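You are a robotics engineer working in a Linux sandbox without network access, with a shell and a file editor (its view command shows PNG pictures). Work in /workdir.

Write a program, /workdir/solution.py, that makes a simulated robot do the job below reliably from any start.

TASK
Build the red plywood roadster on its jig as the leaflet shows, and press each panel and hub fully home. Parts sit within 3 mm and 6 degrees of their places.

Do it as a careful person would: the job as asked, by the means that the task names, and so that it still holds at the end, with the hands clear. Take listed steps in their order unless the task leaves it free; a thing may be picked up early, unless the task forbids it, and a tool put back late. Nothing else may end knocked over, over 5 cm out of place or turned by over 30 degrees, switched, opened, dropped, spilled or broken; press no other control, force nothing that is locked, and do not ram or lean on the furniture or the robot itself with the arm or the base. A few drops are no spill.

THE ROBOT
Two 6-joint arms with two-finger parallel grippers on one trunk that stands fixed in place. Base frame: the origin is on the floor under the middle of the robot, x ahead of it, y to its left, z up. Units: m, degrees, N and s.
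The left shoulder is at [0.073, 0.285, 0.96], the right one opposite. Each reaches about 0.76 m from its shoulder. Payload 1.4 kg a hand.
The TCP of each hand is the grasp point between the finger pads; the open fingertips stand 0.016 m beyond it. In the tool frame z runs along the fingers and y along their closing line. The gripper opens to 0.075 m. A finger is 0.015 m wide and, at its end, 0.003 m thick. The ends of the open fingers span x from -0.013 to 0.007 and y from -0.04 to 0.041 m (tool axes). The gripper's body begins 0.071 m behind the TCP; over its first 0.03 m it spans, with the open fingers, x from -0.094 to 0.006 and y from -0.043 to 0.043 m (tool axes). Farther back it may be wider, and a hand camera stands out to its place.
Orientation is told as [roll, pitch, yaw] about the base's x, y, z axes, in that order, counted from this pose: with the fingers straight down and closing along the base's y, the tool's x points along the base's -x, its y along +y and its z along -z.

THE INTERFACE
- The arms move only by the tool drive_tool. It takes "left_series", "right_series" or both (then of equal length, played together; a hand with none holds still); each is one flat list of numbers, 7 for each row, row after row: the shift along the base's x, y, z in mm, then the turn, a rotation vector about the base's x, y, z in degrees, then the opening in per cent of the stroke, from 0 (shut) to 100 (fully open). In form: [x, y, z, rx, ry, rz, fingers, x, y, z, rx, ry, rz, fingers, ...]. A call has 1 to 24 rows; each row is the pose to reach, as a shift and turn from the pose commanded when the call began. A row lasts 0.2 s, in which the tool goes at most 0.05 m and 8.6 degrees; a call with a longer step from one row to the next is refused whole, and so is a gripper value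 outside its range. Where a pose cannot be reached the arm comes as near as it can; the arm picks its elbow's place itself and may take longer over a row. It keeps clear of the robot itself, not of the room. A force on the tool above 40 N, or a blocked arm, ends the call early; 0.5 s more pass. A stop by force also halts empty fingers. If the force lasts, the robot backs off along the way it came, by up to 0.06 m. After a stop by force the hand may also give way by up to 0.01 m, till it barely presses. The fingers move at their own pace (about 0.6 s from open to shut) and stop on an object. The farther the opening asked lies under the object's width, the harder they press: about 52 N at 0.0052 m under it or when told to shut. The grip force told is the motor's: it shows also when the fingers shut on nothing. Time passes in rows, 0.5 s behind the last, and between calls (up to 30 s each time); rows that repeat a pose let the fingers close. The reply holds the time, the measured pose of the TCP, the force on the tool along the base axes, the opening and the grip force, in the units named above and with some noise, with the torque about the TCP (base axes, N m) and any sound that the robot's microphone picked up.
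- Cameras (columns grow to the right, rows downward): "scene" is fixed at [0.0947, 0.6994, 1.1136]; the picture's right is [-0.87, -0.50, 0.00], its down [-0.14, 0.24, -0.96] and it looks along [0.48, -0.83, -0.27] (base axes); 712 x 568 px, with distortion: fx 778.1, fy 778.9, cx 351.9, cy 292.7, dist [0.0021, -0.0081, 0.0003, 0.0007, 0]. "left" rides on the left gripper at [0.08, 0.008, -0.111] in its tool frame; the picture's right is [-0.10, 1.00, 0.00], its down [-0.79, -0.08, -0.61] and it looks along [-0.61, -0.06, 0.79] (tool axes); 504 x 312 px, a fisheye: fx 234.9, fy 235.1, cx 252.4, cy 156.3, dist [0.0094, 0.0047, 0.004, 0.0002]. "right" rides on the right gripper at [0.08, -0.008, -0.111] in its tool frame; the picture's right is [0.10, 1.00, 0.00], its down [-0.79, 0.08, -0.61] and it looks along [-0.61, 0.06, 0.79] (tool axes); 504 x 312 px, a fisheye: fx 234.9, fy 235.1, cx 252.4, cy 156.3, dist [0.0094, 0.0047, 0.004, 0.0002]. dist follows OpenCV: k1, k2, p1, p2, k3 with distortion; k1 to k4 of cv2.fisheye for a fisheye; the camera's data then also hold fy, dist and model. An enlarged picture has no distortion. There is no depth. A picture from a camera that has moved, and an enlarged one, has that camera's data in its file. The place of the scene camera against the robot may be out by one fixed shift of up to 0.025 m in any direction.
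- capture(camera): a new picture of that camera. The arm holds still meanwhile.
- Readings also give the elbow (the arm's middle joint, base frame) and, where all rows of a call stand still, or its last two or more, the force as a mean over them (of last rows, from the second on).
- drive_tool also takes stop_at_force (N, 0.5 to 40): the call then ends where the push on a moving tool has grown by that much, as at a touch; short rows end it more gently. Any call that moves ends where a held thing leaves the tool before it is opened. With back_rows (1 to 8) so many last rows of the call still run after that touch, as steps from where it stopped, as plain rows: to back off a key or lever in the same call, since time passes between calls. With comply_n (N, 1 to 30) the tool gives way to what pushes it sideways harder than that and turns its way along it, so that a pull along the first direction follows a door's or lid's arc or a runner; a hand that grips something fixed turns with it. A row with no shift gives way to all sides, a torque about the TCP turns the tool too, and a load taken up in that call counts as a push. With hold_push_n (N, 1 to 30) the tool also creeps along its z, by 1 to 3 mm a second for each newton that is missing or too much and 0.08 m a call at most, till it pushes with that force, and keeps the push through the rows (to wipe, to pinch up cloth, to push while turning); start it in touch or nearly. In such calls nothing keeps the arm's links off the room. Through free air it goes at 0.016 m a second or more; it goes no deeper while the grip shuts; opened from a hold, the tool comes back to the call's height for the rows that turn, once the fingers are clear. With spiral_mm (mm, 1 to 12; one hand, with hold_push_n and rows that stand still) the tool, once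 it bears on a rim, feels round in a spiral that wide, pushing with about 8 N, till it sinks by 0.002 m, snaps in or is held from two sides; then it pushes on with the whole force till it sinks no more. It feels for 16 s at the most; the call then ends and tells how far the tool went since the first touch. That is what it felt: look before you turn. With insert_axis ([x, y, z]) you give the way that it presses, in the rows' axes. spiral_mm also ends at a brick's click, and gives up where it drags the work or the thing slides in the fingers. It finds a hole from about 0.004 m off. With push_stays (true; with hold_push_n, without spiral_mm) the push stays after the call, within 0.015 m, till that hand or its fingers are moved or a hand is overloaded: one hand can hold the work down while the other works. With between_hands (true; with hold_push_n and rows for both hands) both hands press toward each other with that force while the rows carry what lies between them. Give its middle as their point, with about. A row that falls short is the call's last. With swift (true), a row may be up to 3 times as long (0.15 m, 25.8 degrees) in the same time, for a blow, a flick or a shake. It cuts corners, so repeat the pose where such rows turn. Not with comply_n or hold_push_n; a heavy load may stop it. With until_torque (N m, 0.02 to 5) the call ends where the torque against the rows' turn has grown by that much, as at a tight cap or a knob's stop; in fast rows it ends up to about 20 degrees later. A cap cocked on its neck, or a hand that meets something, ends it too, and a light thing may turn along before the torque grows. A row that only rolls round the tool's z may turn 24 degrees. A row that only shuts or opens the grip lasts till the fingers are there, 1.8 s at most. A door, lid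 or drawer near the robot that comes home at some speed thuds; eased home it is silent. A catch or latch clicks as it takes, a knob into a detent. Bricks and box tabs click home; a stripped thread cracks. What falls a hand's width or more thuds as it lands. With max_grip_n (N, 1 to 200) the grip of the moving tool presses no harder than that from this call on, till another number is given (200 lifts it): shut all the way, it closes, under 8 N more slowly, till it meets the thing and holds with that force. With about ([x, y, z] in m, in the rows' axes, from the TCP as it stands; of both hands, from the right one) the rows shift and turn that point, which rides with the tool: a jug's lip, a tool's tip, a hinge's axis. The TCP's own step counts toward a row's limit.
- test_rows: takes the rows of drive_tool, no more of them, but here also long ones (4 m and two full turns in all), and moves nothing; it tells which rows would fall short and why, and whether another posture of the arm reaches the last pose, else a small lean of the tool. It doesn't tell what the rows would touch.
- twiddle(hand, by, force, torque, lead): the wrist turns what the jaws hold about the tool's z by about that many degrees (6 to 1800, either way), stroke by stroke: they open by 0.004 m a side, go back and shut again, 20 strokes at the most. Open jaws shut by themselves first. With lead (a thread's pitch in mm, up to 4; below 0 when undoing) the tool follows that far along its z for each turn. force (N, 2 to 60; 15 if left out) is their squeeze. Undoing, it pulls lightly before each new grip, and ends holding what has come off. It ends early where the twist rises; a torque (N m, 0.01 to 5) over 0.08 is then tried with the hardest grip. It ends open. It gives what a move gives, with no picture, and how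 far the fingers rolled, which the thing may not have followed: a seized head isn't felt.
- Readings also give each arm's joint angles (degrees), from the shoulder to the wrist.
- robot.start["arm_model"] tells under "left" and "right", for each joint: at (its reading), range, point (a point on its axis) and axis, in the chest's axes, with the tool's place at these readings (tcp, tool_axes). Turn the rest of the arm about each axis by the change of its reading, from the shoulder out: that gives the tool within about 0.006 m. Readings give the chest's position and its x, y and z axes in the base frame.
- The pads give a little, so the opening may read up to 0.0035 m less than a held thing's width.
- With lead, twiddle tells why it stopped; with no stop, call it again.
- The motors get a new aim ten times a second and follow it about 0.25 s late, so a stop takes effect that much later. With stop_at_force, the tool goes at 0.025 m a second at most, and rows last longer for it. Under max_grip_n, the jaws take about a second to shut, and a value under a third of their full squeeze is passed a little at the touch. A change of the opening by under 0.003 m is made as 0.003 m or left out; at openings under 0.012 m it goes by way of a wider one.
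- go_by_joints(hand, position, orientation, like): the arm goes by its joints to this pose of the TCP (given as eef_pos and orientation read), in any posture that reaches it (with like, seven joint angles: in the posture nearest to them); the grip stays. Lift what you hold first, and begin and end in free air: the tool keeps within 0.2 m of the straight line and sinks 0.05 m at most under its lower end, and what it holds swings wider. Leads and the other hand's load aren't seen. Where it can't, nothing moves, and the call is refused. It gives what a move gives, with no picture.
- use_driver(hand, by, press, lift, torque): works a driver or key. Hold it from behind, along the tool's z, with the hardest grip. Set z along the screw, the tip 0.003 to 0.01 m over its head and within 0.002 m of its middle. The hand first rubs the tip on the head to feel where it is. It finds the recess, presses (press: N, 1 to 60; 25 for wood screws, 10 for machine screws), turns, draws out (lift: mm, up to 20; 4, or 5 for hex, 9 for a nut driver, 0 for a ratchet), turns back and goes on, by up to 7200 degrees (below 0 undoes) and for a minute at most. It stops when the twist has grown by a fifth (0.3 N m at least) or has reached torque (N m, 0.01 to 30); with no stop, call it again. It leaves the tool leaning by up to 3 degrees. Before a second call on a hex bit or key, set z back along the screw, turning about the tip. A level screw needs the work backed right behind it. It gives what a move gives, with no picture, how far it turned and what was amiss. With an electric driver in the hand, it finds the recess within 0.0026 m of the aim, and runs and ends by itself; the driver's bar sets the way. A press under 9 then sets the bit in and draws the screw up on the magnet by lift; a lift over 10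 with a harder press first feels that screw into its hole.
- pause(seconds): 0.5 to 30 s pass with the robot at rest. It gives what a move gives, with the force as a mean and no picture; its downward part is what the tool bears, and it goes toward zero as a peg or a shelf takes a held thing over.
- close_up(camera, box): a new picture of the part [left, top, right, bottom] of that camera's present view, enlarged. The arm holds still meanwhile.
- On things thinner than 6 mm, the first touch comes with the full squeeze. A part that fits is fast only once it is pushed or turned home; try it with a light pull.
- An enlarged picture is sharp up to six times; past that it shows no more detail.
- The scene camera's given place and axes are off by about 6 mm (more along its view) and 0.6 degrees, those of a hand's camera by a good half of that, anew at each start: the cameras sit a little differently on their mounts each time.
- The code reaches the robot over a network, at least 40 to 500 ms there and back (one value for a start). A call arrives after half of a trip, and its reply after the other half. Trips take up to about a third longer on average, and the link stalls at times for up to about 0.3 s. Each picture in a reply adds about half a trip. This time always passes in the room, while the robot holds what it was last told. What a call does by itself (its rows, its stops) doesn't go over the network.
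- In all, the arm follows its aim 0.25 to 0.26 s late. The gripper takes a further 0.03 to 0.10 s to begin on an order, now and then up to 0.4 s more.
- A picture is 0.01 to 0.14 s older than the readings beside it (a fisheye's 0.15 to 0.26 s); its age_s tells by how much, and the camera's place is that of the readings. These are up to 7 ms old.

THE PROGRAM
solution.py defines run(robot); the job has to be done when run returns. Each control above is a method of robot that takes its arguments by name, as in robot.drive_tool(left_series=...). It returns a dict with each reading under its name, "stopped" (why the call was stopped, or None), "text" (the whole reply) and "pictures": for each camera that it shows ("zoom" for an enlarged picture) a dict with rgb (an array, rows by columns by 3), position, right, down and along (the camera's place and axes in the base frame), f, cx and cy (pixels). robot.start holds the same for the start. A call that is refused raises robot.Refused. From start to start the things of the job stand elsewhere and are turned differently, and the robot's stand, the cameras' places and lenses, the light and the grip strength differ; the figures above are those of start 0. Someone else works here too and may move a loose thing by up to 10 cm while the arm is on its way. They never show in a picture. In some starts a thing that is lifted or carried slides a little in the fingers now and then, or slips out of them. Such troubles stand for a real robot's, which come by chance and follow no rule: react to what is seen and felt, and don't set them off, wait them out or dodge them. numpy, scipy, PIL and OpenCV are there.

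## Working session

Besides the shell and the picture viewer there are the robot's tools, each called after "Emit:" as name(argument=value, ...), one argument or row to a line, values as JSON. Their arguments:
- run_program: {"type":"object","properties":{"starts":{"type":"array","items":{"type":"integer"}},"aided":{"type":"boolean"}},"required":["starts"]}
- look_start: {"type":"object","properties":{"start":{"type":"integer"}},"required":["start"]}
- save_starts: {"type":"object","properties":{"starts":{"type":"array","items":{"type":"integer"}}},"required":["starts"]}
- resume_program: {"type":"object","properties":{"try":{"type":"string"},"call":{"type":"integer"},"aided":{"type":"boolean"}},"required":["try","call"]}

Start 0 reads:
time: 0.0
left_eef_pos: [0.2744, 0.0182, 1.0024]
left_orientation: [-0.4, -1.3, -1.1]
left_force: [0.4, 0.1, -0.7]
left_torque: [-0.01, -0.04, 0.01]
left_grip_width: 0.0749
left_grasp_force: 0.2
left_joint angles: [47.8, 24.5, 0.0, 69.4, 84.9, 90.6, 46.7]
left_elbow: [0.1471, 0.204, 1.2001]
right_eef_pos: [0.219, -0.5076, 0.9732]
right_orientation: [0.1, 0.7, -0.7]
right_force: [0.1, -0.4, -0.3]
right_torque: [-0.03, -0.02, 0.0]
right_grip_width: 0.0749
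right_grasp_force: 0.0
right_joint angles: [-45.5, 4.6, 0.0, 101.5, 74.5, 90.4, -44.8]
right_elbow: [0.089, -0.329, 1.2232]
chest position: [-0.0, -0.0, 0.9599]
chest axes: [[1.0, -0.0002, 0.0], [0.0002, 1.0, 0.0], [0.0, 0.0, 1.0]]
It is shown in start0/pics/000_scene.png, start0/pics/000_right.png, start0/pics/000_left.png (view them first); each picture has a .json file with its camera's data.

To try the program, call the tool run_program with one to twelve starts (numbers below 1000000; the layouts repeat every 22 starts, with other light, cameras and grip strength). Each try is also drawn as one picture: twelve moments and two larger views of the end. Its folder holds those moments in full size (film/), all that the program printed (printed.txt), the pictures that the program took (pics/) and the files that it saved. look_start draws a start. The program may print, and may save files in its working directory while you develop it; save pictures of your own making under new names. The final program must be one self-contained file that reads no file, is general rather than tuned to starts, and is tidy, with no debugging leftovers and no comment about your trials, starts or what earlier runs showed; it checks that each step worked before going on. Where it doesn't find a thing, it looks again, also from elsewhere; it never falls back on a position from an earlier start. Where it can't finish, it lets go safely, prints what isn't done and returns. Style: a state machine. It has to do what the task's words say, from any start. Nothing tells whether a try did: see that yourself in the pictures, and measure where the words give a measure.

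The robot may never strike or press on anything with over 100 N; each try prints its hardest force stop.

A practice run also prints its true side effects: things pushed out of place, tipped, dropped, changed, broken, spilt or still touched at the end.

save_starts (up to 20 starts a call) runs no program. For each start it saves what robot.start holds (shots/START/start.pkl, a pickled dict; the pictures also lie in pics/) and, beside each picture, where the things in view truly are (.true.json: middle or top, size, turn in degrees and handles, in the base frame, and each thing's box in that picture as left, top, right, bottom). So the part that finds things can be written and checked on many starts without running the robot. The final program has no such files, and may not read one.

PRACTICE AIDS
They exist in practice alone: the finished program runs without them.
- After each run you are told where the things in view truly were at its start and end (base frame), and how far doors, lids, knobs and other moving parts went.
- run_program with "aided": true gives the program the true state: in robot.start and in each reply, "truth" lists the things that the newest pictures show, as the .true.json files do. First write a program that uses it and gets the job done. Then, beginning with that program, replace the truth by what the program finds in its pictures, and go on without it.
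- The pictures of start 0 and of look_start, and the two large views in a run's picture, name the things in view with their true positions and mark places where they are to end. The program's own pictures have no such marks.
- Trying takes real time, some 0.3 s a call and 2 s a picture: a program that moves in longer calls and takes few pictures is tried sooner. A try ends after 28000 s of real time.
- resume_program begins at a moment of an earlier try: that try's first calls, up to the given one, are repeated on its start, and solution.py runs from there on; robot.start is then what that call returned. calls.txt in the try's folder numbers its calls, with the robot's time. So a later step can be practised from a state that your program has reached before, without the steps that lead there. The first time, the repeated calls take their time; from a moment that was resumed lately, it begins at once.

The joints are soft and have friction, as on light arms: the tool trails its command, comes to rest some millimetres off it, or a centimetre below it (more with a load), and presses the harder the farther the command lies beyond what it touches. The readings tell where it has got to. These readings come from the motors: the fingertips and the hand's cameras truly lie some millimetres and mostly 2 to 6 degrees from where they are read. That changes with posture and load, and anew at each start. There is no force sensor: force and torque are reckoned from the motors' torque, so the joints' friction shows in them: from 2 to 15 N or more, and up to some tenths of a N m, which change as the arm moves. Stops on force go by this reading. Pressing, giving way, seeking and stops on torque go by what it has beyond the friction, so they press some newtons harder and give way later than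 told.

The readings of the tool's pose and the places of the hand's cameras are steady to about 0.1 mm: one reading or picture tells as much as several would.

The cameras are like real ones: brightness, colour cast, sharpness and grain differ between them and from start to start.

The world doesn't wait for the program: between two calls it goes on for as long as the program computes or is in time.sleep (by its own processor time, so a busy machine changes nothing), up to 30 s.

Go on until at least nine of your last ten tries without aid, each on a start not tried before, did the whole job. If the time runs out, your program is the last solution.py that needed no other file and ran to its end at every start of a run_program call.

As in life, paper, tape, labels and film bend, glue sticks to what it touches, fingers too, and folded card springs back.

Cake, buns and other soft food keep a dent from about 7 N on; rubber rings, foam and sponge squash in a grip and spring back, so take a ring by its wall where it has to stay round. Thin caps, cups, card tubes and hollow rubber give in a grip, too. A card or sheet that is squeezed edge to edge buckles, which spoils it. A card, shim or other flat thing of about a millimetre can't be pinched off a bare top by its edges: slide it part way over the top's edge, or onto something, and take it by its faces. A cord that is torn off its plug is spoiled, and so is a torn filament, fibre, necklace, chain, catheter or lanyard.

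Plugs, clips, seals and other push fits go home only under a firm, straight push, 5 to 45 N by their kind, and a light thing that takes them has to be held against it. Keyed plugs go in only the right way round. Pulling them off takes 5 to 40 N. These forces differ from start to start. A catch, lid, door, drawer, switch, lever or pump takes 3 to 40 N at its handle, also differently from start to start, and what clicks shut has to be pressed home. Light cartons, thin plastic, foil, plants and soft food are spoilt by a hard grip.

```bash
cd /workdir && ls -laR . | head -50 && nproc && free -g && python3 -c "import cv2, scipy, numpy; print(cv2.__version__, scipy.__version__, numpy.__version__)"; cat start0/pics/*.json
```

```text
.:
total 16
drwxr-xr-x  4 agent agent 4096 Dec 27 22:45 .
drwxr-xr-x 22 root  root  4096 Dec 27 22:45 ..
drwxr-xr-x  2 agent agent 4096 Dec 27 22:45 pics
drwxr-xr-x  3 agent agent 4096 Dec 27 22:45 start0

./pics:
total 8
drwxr-xr-x 2 agent agent 4096 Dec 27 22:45 .
drwxr-xr-x 4 agent agent 4096 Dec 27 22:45 ..

./start0:
total 12
drwxr-xr-x 3 agent agent 4096 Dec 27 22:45 .
drwxr-xr-x 4 agent agent 4096 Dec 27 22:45 ..
drwxr-xr-x 2 agent agent 4096 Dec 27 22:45 pics

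./start0/pics:
total 1084
drwxr-xr-x 2 agent agent   4096 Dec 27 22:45 .
drwxr-xr-x 3 agent agent   4096 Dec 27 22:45 ..
-rw-r--r-- 1 agent agent    270 Jan  1  1970 000_left.json
-rw-r--r-- 1 agent agent 242995 Jan  1  1970 000_left.png
-rw-r--r-- 1 agent agent    273 Jan  1  1970 000_right.json
-rw-r--r-- 1 agent agent 205933 Jan  1  1970 000_right.png
-rw-r--r-- 1 agent agent    277 Jan  1  1970 000_scene.json
-rw-r--r-- 1 agent agent 633620 Jan  1  1970 000_scene.png
2
               total        used        free      shared  buff/cache   available
Mem:               3           0           3           0           0           3
Swap:              0           0           0
4.12.0 1.16.1 2.3.5
{"position": [0.1917, 0.0287, 1.111], "right": [0.1175, 0.9931, -0.0065], "down": [0.7712, -0.0871, 0.6307], "along": [0.6258, -0.079, -0.776], "f": 234.9, "cx": 252.4, "cy": 156.3, "fy": 235.1, "dist": [0.0094, 0.0047, 0.004, 0.0002], "model": "fisheye", "age_s": 0.19}{"position": [0.1398, -0.5149, 1.0853], "right": [-0.0841, 0.9965, 0.0021], "down": [0.7953, 0.0658, 0.6025], "along": [0.6002, 0.0524, -0.7981], "f": 234.9, "cx": 252.4, "cy": 156.3, "fy": 235.1, "dist": [0.0094, 0.0047, 0.004, 0.0002], "model": "fisheye", "age_s": 0.212}{"position": [0.0947, 0.6994, 1.1136], "right": [-0.8668, -0.4986, 0.0], "down": [-0.1352, 0.2351, -0.9625], "along": [0.4799, -0.8343, -0.2713], "f": 778.1, "cx": 351.9, "cy": 292.7, "fy": 778.9, "dist": [0.0021, -0.0081, 0.0003, 0.0007, 0], "model": "radial", "age_s": 0.051}
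```

View /workdir/start0/pics/000_scene.png

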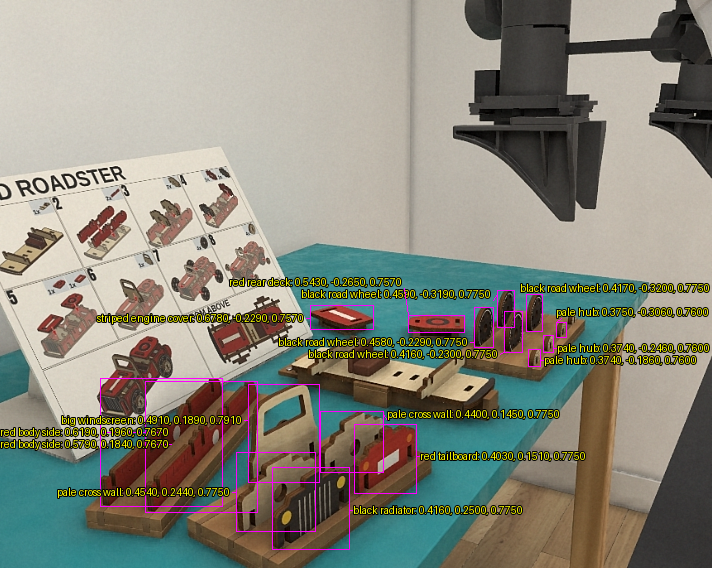

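View /workdir/start0/pics/000_right.png

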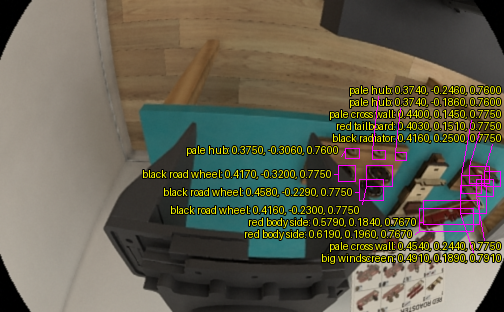

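View /workdir/start0/pics/000_left.png

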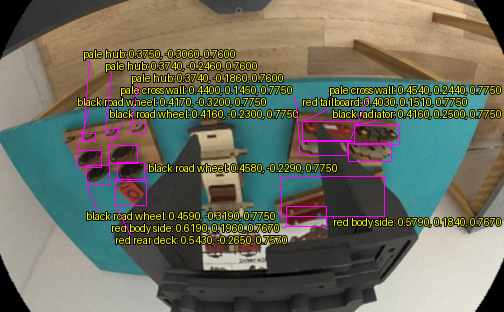

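Emit:
save_starts(
  starts=[0,1,2,3,4,5,6,7,8,9,10,11,12,13,14,15,16,17,18,19],
)

```text
shots/0: start.pkl, pics/000_scene.true.json, pics/000_right.true.json, pics/000_left.true.json
shots/1: start.pkl, pics/000_scene.true.json, pics/000_right.true.json, pics/000_left.true.json
shots/2: start.pkl, pics/000_scene.true.json, pics/000_right.true.json, pics/000_left.true.json
shots/3: start.pkl, pics/000_scene.true.json, pics/000_right.true.json, pics/000_left.true.json
shots/4: start.pkl, pics/000_scene.true.json, pics/000_right.true.json, pics/000_left.true.json
shots/5: start.pkl, pics/000_scene.true.json, pics/000_right.true.json, pics/000_left.true.json
shots/6: start.pkl, pics/000_scene.true.json, pics/000_right.true.json, pics/000_left.true.json
shots/7: start.pkl, pics/000_scene.true.json, pics/000_right.true.json, pics/000_left.true.json
shots/8: start.pkl, pics/000_scene.true.json, pics/000_right.true.json, pics/000_left.true.json
shots/9: start.pkl, pics/000_scene.true.json, pics/000_right.true.json, pics/000_left.true.json
shots/10: start.pkl, pics/000_scene.true.json, pics/000_right.true.json, pics/000_left.true.json
shots/11: start.pkl, pics/000_scene.true.json, pics/000_right.true.json, pics/000_left.true.json
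shots/12: start.pkl, pics/000_scene.true.json, pics/000_right.true.json, pics/000_left.true.json
shots/13: start.pkl, pics/000_scene.true.json, pics/000_right.true.json, pics/000_left.true.json
shots/14: start.pkl, pics/000_scene.true.json, pics/000_right.true.json, pics/000_left.true.json
shots/15: start.pkl, pics/000_scene.true.json, pics/000_right.true.json, pics/000_left.true.json
shots/16: start.pkl, pics/000_scene.true.json, pics/000_right.true.json, pics/000_left.true.json
shots/17: start.pkl, pics/000_scene.true.json, pics/000_right.true.json, pics/000_left.true.json
shots/18: start.pkl, pics/000_scene.true.json, pics/000_right.true.json, pics/000_left.true.json
shots/19: start.pkl, pics/000_scene.true.json, pics/000_right.true.json, pics/000_left.true.json
```

Emit:
look_start(
  start=1,
)

```text
time: 0.0
left_eef_pos: [0.3091, 0.1304, 1.0078]
left_orientation: [-0.6, -0.7, -0.8]
left_force: [-0.2, -0.3, -0.6]
left_torque: [-0.01, -0.02, -0.01]
left_grip_width: 0.0751
left_grasp_force: 0.2
left_joint angles: [30.1, 14.3, 0.0, 82.1, 82.7, 89.8, 29.3]
left_elbow: [0.1341, 0.2569, 1.2159]
right_eef_pos: [0.2985, -0.1448, 1.0063]
right_orientation: [1.2, 0.0, 0.7]
right_force: [-0.2, -0.6, -0.2]
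right_torque: [-0.01, 0.02, -0.01]
right_grip_width: 0.0751
right_grasp_force: 0.1
right_joint angles: [28.3, 10.8, 0.0, 86.8, 81.8, 88.9, 27.6]
right_elbow: [0.1211, -0.2671, 1.219]
chest position: [-0.0001, -0.0001, 0.9599]
chest axes: [[1.0, -0.0002, 0.0], [0.0002, 1.0, 0.0], [0.0, 0.0, 1.0]]
pictures: runs/002_start1/pics/000_scene.png, runs/002_start1/pics/000_right.png, runs/002_start1/pics/000_left.png
```

```bash
cd /workdir && ls shots/0 shots/0/pics runs/* && cat shots/0/pics/000_scene.true.json; python3 -c "
import pickle
d=pickle.load(open('shots/0/start.pkl','rb'))
for k,v in d.items():
    if k=='pictures':
        for c,p in v.items():
            print(c,{a:(b if a!='rgb' else b.shape) for a,b in p.items()})
    else: print(k,repr(v))
"
```

```text
runs/002_start1:
pics

shots/0:
pics
start.pkl

shots/0/pics:
000_left.json
000_left.png
000_left.true.json
000_right.json
000_right.png
000_right.true.json
000_scene.json
000_scene.png
000_scene.true.json
{"time_s": 0.0, "things": [{"name": "black road wheel", "centre": [0.416, -0.23, 0.775], "size": [0.056, 0.056, 0.006], "yaw": -89.0, "tilt": 90, "foot_top_z": [0.746, 0.803], "box": [504, 311, 522, 352]}, {"name": "black road wheel", "centre": [0.417, -0.32, 0.775], "size": [0.056, 0.056, 0.006], "yaw": -89.0, "tilt": 90, "foot_top_z": [0.747, 0.803], "box": [526, 294, 542, 331]}, {"name": "black road wheel", "centre": [0.458, -0.229, 0.775], "size": [0.056, 0.056, 0.006], "yaw": -89.0, "tilt": 90, "foot_top_z": [0.746, 0.803], "box": [474, 307, 493, 347]}, {"name": "black road wheel", "centre": [0.459, -0.319, 0.775], "size": [0.056, 0.056, 0.006], "yaw": -89.0, "tilt": 90, "foot_top_z": [0.747, 0.803], "box": [497, 290, 514, 327]}, {"name": "red body side", "centre": [0.579, 0.184, 0.767], "size": [0.006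, 0.24, 0.04], "yaw": -164.0, "tilt": 0, "foot_top_z": [0.747, 0.787], "box": [145, 381, 257, 512]}, {"name": "red body side", "centre": [0.619, 0.196, 0.767], "size": [0.006, 0.24, 0.04], "yaw": -164.0, "tilt": 0, "foot_top_z": [0.747, 0.787], "box": [100, 378, 222, 506]}, {"name": "black radiator", "centre": [0.416, 0.25, 0.775], "size": [0.086, 0.006, 0.057], "yaw": -98.0, "tilt": 0, "foot_top_z": [0.747, 0.804], "box": [272, 467, 349, 549]}, {"name": "red tailboard", "centre": [0.403, 0.151, 0.775], "size": [0.086, 0.006, 0.057], "yaw": -98.0, "tilt": 0, "foot_top_z": [0.747, 0.804], "box": [354, 424, 416, 493]}, {"name": "pale cross wall", "centre": [0.454, 0.244, 0.775], "size": [0.086, 0.006, 0.057], "yaw": -98.0, "tilt": 0, "foot_top_z": [0.747, 0.804], "box": [236, 452, 315, 531]}, {"name": "pale cross wall", "centre": [0.44, 0.145, 0.775], "size": [0.086, 0.006, 0.057], "yaw": -98.0, "tilt": 0, "foot_top_z": [0.747, 0.804], "box": [320, 411, 383, 472]}, {"name": "big windscreen", "centre": [0.491, 0.189, 0.791], "size": [0.086, 0.017, 0.089], "yaw": -98.0, "tilt": 2, "foot_top_z": [0.747, 0.836], "box": [248, 384, 319, 482]}, {"name": "striped engine cover", "centre": [0.678, -0.229, 0.757], "size": [0.056, 0.089, 0.006], "yaw": -111.0, "tilt": 0, "foot_top_z": [0.754, 0.76], "box": [310, 305, 373, 329]}, {"name": "red rear deck", "centre": [0.543, -0.265, 0.757], "size": [0.056, 0.08, 0.006], "yaw": -67.0, "tilt": 0, "foot_top_z": [0.754, 0.76], "box": [408, 315, 464, 332]}, {"name": "pale hub", "centre": [0.374, -0.186, 0.76], "size": [0.026, 0.026, 0.006], "yaw": 91.0, "tilt": 90, "foot_top_z": [0.747, 0.773], "box": [528, 349, 540, 366]}, {"name": "pale hub", "centre": [0.374, -0.246, 0.76], "size": [0.026, 0.026, 0.006], "yaw": 91.0, "tilt": 90, "foot_top_z":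 [0.747, 0.773], "box": [543, 335, 553, 352]}, {"name": "pale hub", "centre": [0.375, -0.306, 0.76], "size": [0.026, 0.026, 0.006], "yaw": 91.0, "tilt": 90, "foot_top_z": [0.747, 0.773], "box": [556, 322, 566, 337]}]}stopped None
text 'time: 0.0\nleft_eef_pos: [0.2744, 0.0182, 1.0024]\nleft_orientation: [-0.4, -1.3, -1.1]\nleft_force: [0.4, 0.1, -0.7]\nleft_torque: [-0.01, -0.04, 0.01]\nleft_grip_width: 0.0749\nleft_grasp_force: 0.2\nleft_joint angles: [47.8, 24.5, 0.0, 69.4, 84.9, 90.6, 46.7]\nleft_elbow: [0.1471, 0.204, 1.2001]\nright_eef_pos: [0.219, -0.5076, 0.9732]\nright_orientation: [0.1, 0.7, -0.7]\nright_force: [0.1, -0.4, -0.3]\nright_torque: [-0.03, -0.02, 0.0]\nright_grip_width: 0.0749\nright_grasp_force: 0.0\nright_joint angles: [-45.5, 4.6, 0.0, 101.5, 74.5, 90.4, -44.8]\nright_elbow: [0.089, -0.329, 1.2232]\nchest position: [-0.0, -0.0, 0.9599]\nchest axes: [[1.0, -0.0002, 0.0], [0.0002, 1.0, 0.0], [0.0, 0.0, 1.0]]'
time 0.0
left_eef_pos [0.2744, 0.0182, 1.0024]
left_orientation [-0.4, -1.3, -1.1]
left_force [0.4, 0.1, -0.7]
left_torque [-0.01, -0.04, 0.01]
left_grip_width 0.0749
left_grasp_force 0.2
left_joint angles [47.8, 24.5, 0.0, 69.4, 84.9, 90.6, 46.7]
left_elbow [0.1471, 0.204, 1.2001]
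right_eef_pos [0.219, -0.5076, 0.9732]
right_orientation [0.1, 0.7, -0.7]
right_force [0.1, -0.4, -0.3]
right_torque [-0.03, -0.02, 0.0]
right_grip_width 0.0749
right_grasp_force 0.0
right_joint angles [-45.5, 4.6, 0.0, 101.5, 74.5, 90.4, -44.8]
right_elbow [0.089, -0.329, 1.2232]
chest position [-0.0, -0.0, 0.9599]
chest axes [[1.0, -0.0002, 0.0], [0.0002, 1.0, 0.0], [0.0, 0.0, 1.0]]
scene {'position': array([0.0947, 0.6994, 1.1136]), 'right': array([-0.8668, -0.4986,  0.    ]), 'down': array([-0.1352,  0.2351, -0.9625]), 'along': array([ 0.4799, -0.8343, -0.2713]), 'f': 778.1, 'cx': 351.9, 'cy': 292.7, 'fy': 778.9, 'dist': array([ 0.0021, -0.0081,  0.0003,  0.0007,  0.    ]), 'model': 'radial', 'age_s': 0.051, 'rgb': (568, 712, 3)}
right {'position': array([ 0.1398, -0.5149,  1.0853]), 'right': array([-0.0841,  0.9965,  0.0021]), 'down': array([0.7953, 0.0658, 0.6025]), 'along': array([ 0.6002,  0.0524, -0.7981]), 'f': 234.9, 'cx': 252.4, 'cy': 156.3, 'fy': 235.1, 'dist': array([0.0094, 0.0047, 0.004 , 0.0002]), 'model': 'fisheye', 'age_s': 0.212, 'rgb': (312, 504, 3)}
left {'position': array([0.1917, 0.0287, 1.111 ]), 'right': array([ 0.1175,  0.9931, -0.0065]), 'down': array([ 0.7712, -0.0871,  0.6307]), 'along': array([ 0.6258, -0.079 , -0.776 ]), 'f': 234.9, 'cx': 252.4, 'cy': 156.3, 'fy': 235.1, 'dist': array([0.0094, 0.0047, 0.004 , 0.0002]), 'model': 'fisheye', 'age_s': 0.19, 'rgb': (312, 504, 3)}
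arm_model {'left': {'at': [47.83, 24.45, 0.0, 69.42, 84.9, 90.65, 46.74], 'range': [[-148.0, 173.0], [-88.0, 118.0], [0.0, 0.0], [2.0, 175.0], [-88.0, 88.0], [2.0, 178.0], [-118.0, 118.0]], 'point': [[0.06, 0.3, -0.0409], [0.0734, 0.2852, 0.0], [0.0734, 0.2852, 0.0], [0.1468, 0.2042, 0.2403], [0.3136, 0.02, 0.2836], [0.3412, -0.0104, 0.2105], [0.3155, 0.0186, 0.1744]], 'axis': [[0.0, 0.0, -1.0], [0.7412, 0.6713, 0.0], [0.0, 0.0, 0.0], [0.7412, 0.6713, 0.0], [0.7412, 0.6713, 0.0], [0.6712, -0.741, 0.0214], [-0.0228, 0.0083, 0.9997]], 'slides': [False, False, False, False, False, False, False], 'tcp': [0.2745, 0.0183, 0.0424], 'tool_axes': [[-0.9996, 0.0187, -0.0229], [0.0189, 0.9998, -0.0078], [0.0228, -0.0083, -0.9997]]}, 'right': {'at': [-45.48, 4.59, 0.0, 101.5, 74.48, 90.43, -44.77], 'range': [[-148.0, 173.0], [-88.0, 118.0], [0.0, 0.0], [2.0, 175.0], [-88.0, 88.0], [2.0, 178.0], [-118.0, 118.0]], 'point': [[0.06, -0.3, -0.0409], [0.074, -0.3142, 0.0], [0.074, -0.3142, 0.0], [0.0889, -0.3293, 0.2632], [0.2656, -0.509, 0.2529], [0.2927, -0.5367, 0.1785], [0.2646, -0.5084, 0.1436]], 'axis': [[0.0, 0.0, 1.0], [0.713, 0.7012, 0.0], [0.0, 0.0, 0.0], [0.713, 0.7012, 0.0], [0.713, 0.7012, 0.0], [-0.7012, 0.7129, 0.01], [-0.0124, 0.0018, -0.9999]], 'slides': [False, False, False, False, False, False, False], 'tcp': [0.219, -0.5077, 0.0132], 'tool_axes': [[-0.9998, 0.0123, 0.0124], [0.0123, 0.9999, 0.0017], [-0.0124, 0.0018, -0.9999]]}}
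```

View /workdir/runs/002_start1/pics/000_scene.png

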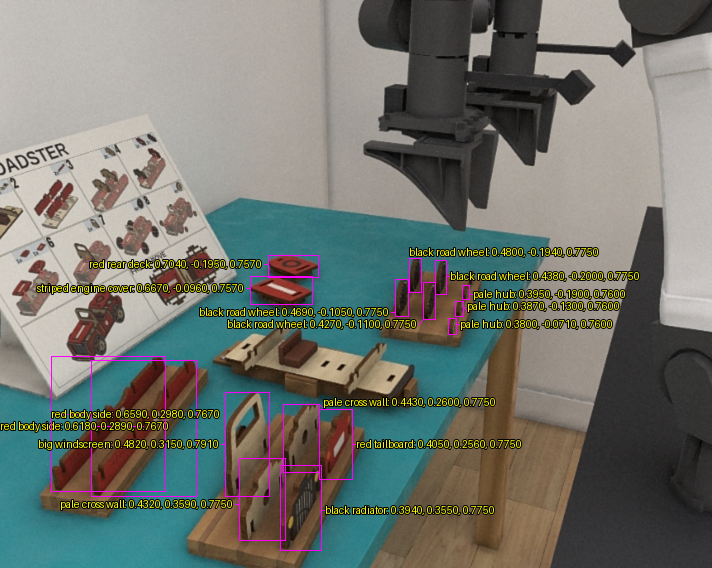

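```bash
cd /workdir && cat > solution.py <<'EOF'
import numpy as np
def run(robot):
    for box in ([0,140,330,440],[0,200,130,300],[100,170,230,270],[170,150,290,290],[0,270,130,370],[100,250,230,340],[190,280,320,390],[50,330,180,440],[270,330,400,420],[380,330,510,420],[290,280,480,350],[460,280,600,390],[80,370,270,540],[220,380,430,560]):
        r=robot.close_up(camera="scene",box=box)
        p=r["pictures"]["zoom"]
        print({k:(v if k!='rgb' else v.shape) for k,v in p.items()})
    print(r["text"])
    print(robot.start.keys())
    print(robot.start.get("truth"))
    print(dir(robot))
EOF
```

```text
(no output)
```

Emit:
run_program(
  starts=[0],
  aided=true,
)

```text
start 0: the program ran to its end; ended at 3 s after 14 calls; force stops 0; side effects: none; picture: runs/003_start0/film.png
truly, at the start (base frame, m): black road wheel middle [0.416, -0.23, 0.775], turned -89.0 degrees; black road wheel middle [0.417, -0.32, 0.775], turned -89.0 degrees; black road wheel middle [0.458, -0.229, 0.775], turned -89.0 degrees; black road wheel middle [0.459, -0.319, 0.775], turned -89.0 degrees; red body side middle [0.579, 0.184, 0.767], turned -164.0 degrees; red body side middle [0.619, 0.196, 0.767], turned -164.0 degrees; black radiator middle [0.416, 0.25, 0.775], turned -98.0 degrees; red tailboard middle [0.403, 0.151, 0.775], turned -98.0 degrees; pale cross wall middle [0.454, 0.244, 0.775], turned -98.0 degrees; pale cross wall middle [0.44, 0.145, 0.775], turned -98.0 degrees; big windscreen middle [0.491, 0.189, 0.791], turned -98.0 degrees; striped engine cover middle [0.678, -0.229, 0.757], turned -111.0 degrees; red rear deck middle [0.543, -0.265, 0.757], turned -67.0 degrees; pale hub middle [0.374, -0.186, 0.76], turned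 91.0 degrees; pale hub middle [0.374, -0.246, 0.76], turned 91.0 degrees; pale hub middle [0.375, -0.306, 0.76], turned 91.0 degrees
truly, at the end (base frame, m): black road wheel middle [0.416, -0.23, 0.775], turned -89.0 degrees; black road wheel middle [0.417, -0.32, 0.775], turned -89.0 degrees; black road wheel middle [0.458, -0.229, 0.775], turned -89.0 degrees; black road wheel middle [0.459, -0.319, 0.775], turned -89.0 degrees; red body side middle [0.579, 0.184, 0.767], turned -164.0 degrees; red body side middle [0.619, 0.196, 0.767], turned -164.0 degrees; black radiator middle [0.416, 0.25, 0.775], turned -98.0 degrees; red tailboard middle [0.403, 0.151, 0.775], turned -98.0 degrees; pale cross wall middle [0.454, 0.244, 0.775], turned -98.0 degrees; pale cross wall middle [0.44, 0.145, 0.775], turned -98.0 degrees; big windscreen middle [0.491, 0.189, 0.791], turned -98.0 degrees; striped engine cover middle [0.678, -0.229, 0.757], turned -111.0 degrees; red rear deck middle [0.543, -0.265, 0.757], turned -67.0 degrees; pale hub middle [0.374, -0.186, 0.76], turned 91.0 degrees; pale hub middle [0.374, -0.246, 0.76], turned 91.0 degrees; pale hub middle [0.375, -0.306, 0.76], turned 91.0 degrees
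e': 'black road wheel', 'centre': [0.458, -0.229, 0.775], 'size': [0.056, 0.056, 0.006], 'yaw': -89.0, 'tilt': 90, 'foot_top_z': [0.746, 0.803]}, {'name': 'black road wheel', 'centre': [0.459, -0.319, 0.775], 'size': [0.056, 0.056, 0.006], 'yaw': -89.0, 'tilt': 90, 'foot_top_z': [0.747, 0.803]}, {'name': 'red body side', 'centre': [0.579, 0.184, 0.767], 'size': [0.006, 0.24, 0.04], 'yaw': -164.0, 'tilt': 0, 'foot_top_z': [0.747, 0.787]}, {'name': 'red body side', 'centre': [0.619, 0.196, 0.767], 'size': [0.006, 0.24, 0.04], 'yaw': -164.0, 'tilt': 0, 'foot_top_z': [0.747, 0.787]}, {'name': 'black radiator', 'centre': [0.416, 0.25, 0.775], 'size': [0.086, 0.006, 0.057], 'yaw': -98.0, 'tilt': 0, 'foot_top_z': [0.747, 0.804]}, {'name': 'red tailboard', 'centre': [0.403, 0.151, 0.775], 'size': [0.086, 0.006, 0.057], 'yaw': -98.0, 'tilt': 0, 'foot_top_z': [0.747, 0.804]}, {'name': 'pale cross wall', 'centre': [0.454, 0.244, 0.775], 'size': [0.086, 0.006, 0.057], 'yaw': -98.0, 'tilt': 0, 'foot_top_z': [0.747, 0.804]}, {'name': 'pale cross wall', 'centre': [0.44, 0.145, 0.775], 'size': [0.086, 0.006, 0.057], 'yaw': -98.0, 'tilt': 0, 'foot_top_z': [0.747, 0.804]}, {'name': 'big windscreen', 'centre': [0.491, 0.189, 0.791], 'size': [0.086, 0.017, 0.089], 'yaw': -98.0, 'tilt': 2, 'foot_top_z': [0.747, 0.836]}, {'name': 'striped engine cover', 'centre': [0.678, -0.229, 0.757], 'size': [0.056, 0.089, 0.006], 'yaw': -111.0, 'tilt': 0, 'foot_top_z': [0.754, 0.76]}, {'name': 'red rear deck', 'centre': [0.543, -0.265, 0.757], 'size': [0.056, 0.08, 0.006], 'yaw': -67.0, 'tilt': 0, 'foot_top_z': [0.754, 0.76]}, {'name': 'pale hub', 'centre': [0.374, -0.186, 0.76], 'size': [0.026, 0.026, 0.006], 'yaw': 91.0, 'tilt': 90, 'foot_top_z': [0.747, 0.773]}, {'name': 'pale hub', 'centre': [0.374, -0.246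, 0.76], 'size': [0.026, 0.026, 0.006], 'yaw': 91.0, 'tilt': 90, 'foot_top_z': [0.747, 0.773]}, {'name': 'pale hub', 'centre': [0.375, -0.306, 0.76], 'size': [0.026, 0.026, 0.006], 'yaw': 91.0, 'tilt': 90, 'foot_top_z': [0.747, 0.773]}]
['Refused', '__class__', '__delattr__', '__dict__', '__dir__', '__doc__', '__eq__', '__firstlineno__', '__format__', '__ge__', '__getattr__', '__getattribute__', '__getstate__', '__gt__', '__hash__', '__init__', '__init_subclass__', '__le__', '__lt__', '__module__', '__ne__', '__new__', '__reduce__', '__reduce_ex__', '__repr__', '__setattr__', '__sizeof__', '__static_attributes__', '__str__', '__subclasshook__', '__weakref__', '_answer', '_n', 'start']
```

```bash
cd /workdir && ls -R runs/003_start0 && head -c 1500 runs/003_start0/printed.txt; cat runs/003_start0/calls.txt
```

```text
runs/003_start0:
calls.txt
film
film.png
pics
printed.txt
solution.py

runs/003_start0/film:
00_0s.png
01_0s.png
02_0s.png
03_0s.png
04_0s.png
05_0s.png
06_3s.png
07_3s.png
08_3s.png
09_3s.png
10_3s.png
11_3s.png

runs/003_start0/pics:
000_left.json
000_left.png
000_right.json
000_right.png
000_scene.json
000_scene.png
001_zoom.json
001_zoom.png
002_zoom.json
002_zoom.png
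003_zoom.json
003_zoom.png
004_zoom.json
004_zoom.png
005_zoom.json
005_zoom.png
006_zoom.json
006_zoom.png
007_zoom.json
007_zoom.png
008_zoom.json
008_zoom.png
009_zoom.json
009_zoom.png
010_zoom.json
010_zoom.png
011_zoom.json
011_zoom.png
012_zoom.json
012_zoom.png
013_zoom.json
013_zoom.png
014_zoom.json
014_zoom.png
{'position': array([0.0947, 0.6994, 1.1136]), 'right': array([-0.8668, -0.4986,  0.    ]), 'down': array([-0.1352,  0.2351, -0.9625]), 'along': array([ 0.4799, -0.8343, -0.2713]), 'f': 1481.1, 'cx': 699.2, 'cy': 290.6, 'age_s': 0.085, 'rgb': (571, 712, 3)}
{'position': array([0.0947, 0.6994, 1.1136]), 'right': array([-0.8668, -0.4986,  0.    ]), 'down': array([-0.1352,  0.2351, -0.9625]), 'along': array([ 0.4799, -0.8343, -0.2713]), 'f': 4251.6, 'cx': 1924.8, 'cy': 518.8, 'age_s': 0.088, 'rgb': (571, 712, 3)}
{'position': array([0.0947, 0.6994, 1.1136]), 'right': array([-0.8668, -0.4986,  0.    ]), 'down': array([-0.1352,  0.2351, -0.9625]), 'along': array([ 0.4799, -0.8343, -0.2713]), 'f': 4257.0, 'cx': 1379.1, 'cy': 683.0, 'age_s': 0.052, 'rgb': (571, 712, 3)}
{'position': array([0.0947, 0.6994, 1.1136]), 'right': array([-0.8668, -0.4986,  0.    ]), 'down': array([-0.1352,  0.2351, -0.9625]), 'along': array([ 0.4799, -0.8343, -0.2713]), 'f': 3175.1, 'cx': 853.5, 'cy': 581.9, 'age_s': 0.093, 'rgb': (571, 712, 3)}
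{'position': array([0.0947, 0.6994, 1.1136]), 'right': array([-0.8668, -0.4986,  0.    ]), 'down': array([-0.1352,  0.2351, -0.9625]), 'along': array([ 0.4799, -0.8343, -0.2713]), 'f': 4254.3, 'cx': 1925.6, 'cy': 136.5, 'age_s': 0.057, 'rgb': (571, 712, 3)}
{'position': array([0.0947, 0.6994, 1.1136]), 'right': array([-0.8668, -0.4986,  0.    ]), 'down': array([-0.1352,  0.2351, -0.9625]), 'along': array([ 0.4799, -0.8343, -0.2713]), 'f': 4257.0, 'cx': 1379.1, 'cy':1 0.1 s close_up
2 0.4 s close_up
3 0.6 s close_up
4 0.8 s close_up
5 1.1 s close_up
6 1.3 s close_up
7 1.6 s close_up
8 1.8 s close_up
9 2.0 s close_up
10 2.2 s close_up
11 2.5 s close_up
12 2.7 s close_up
13 3.0 s close_up
14 3.2 s close_up
```

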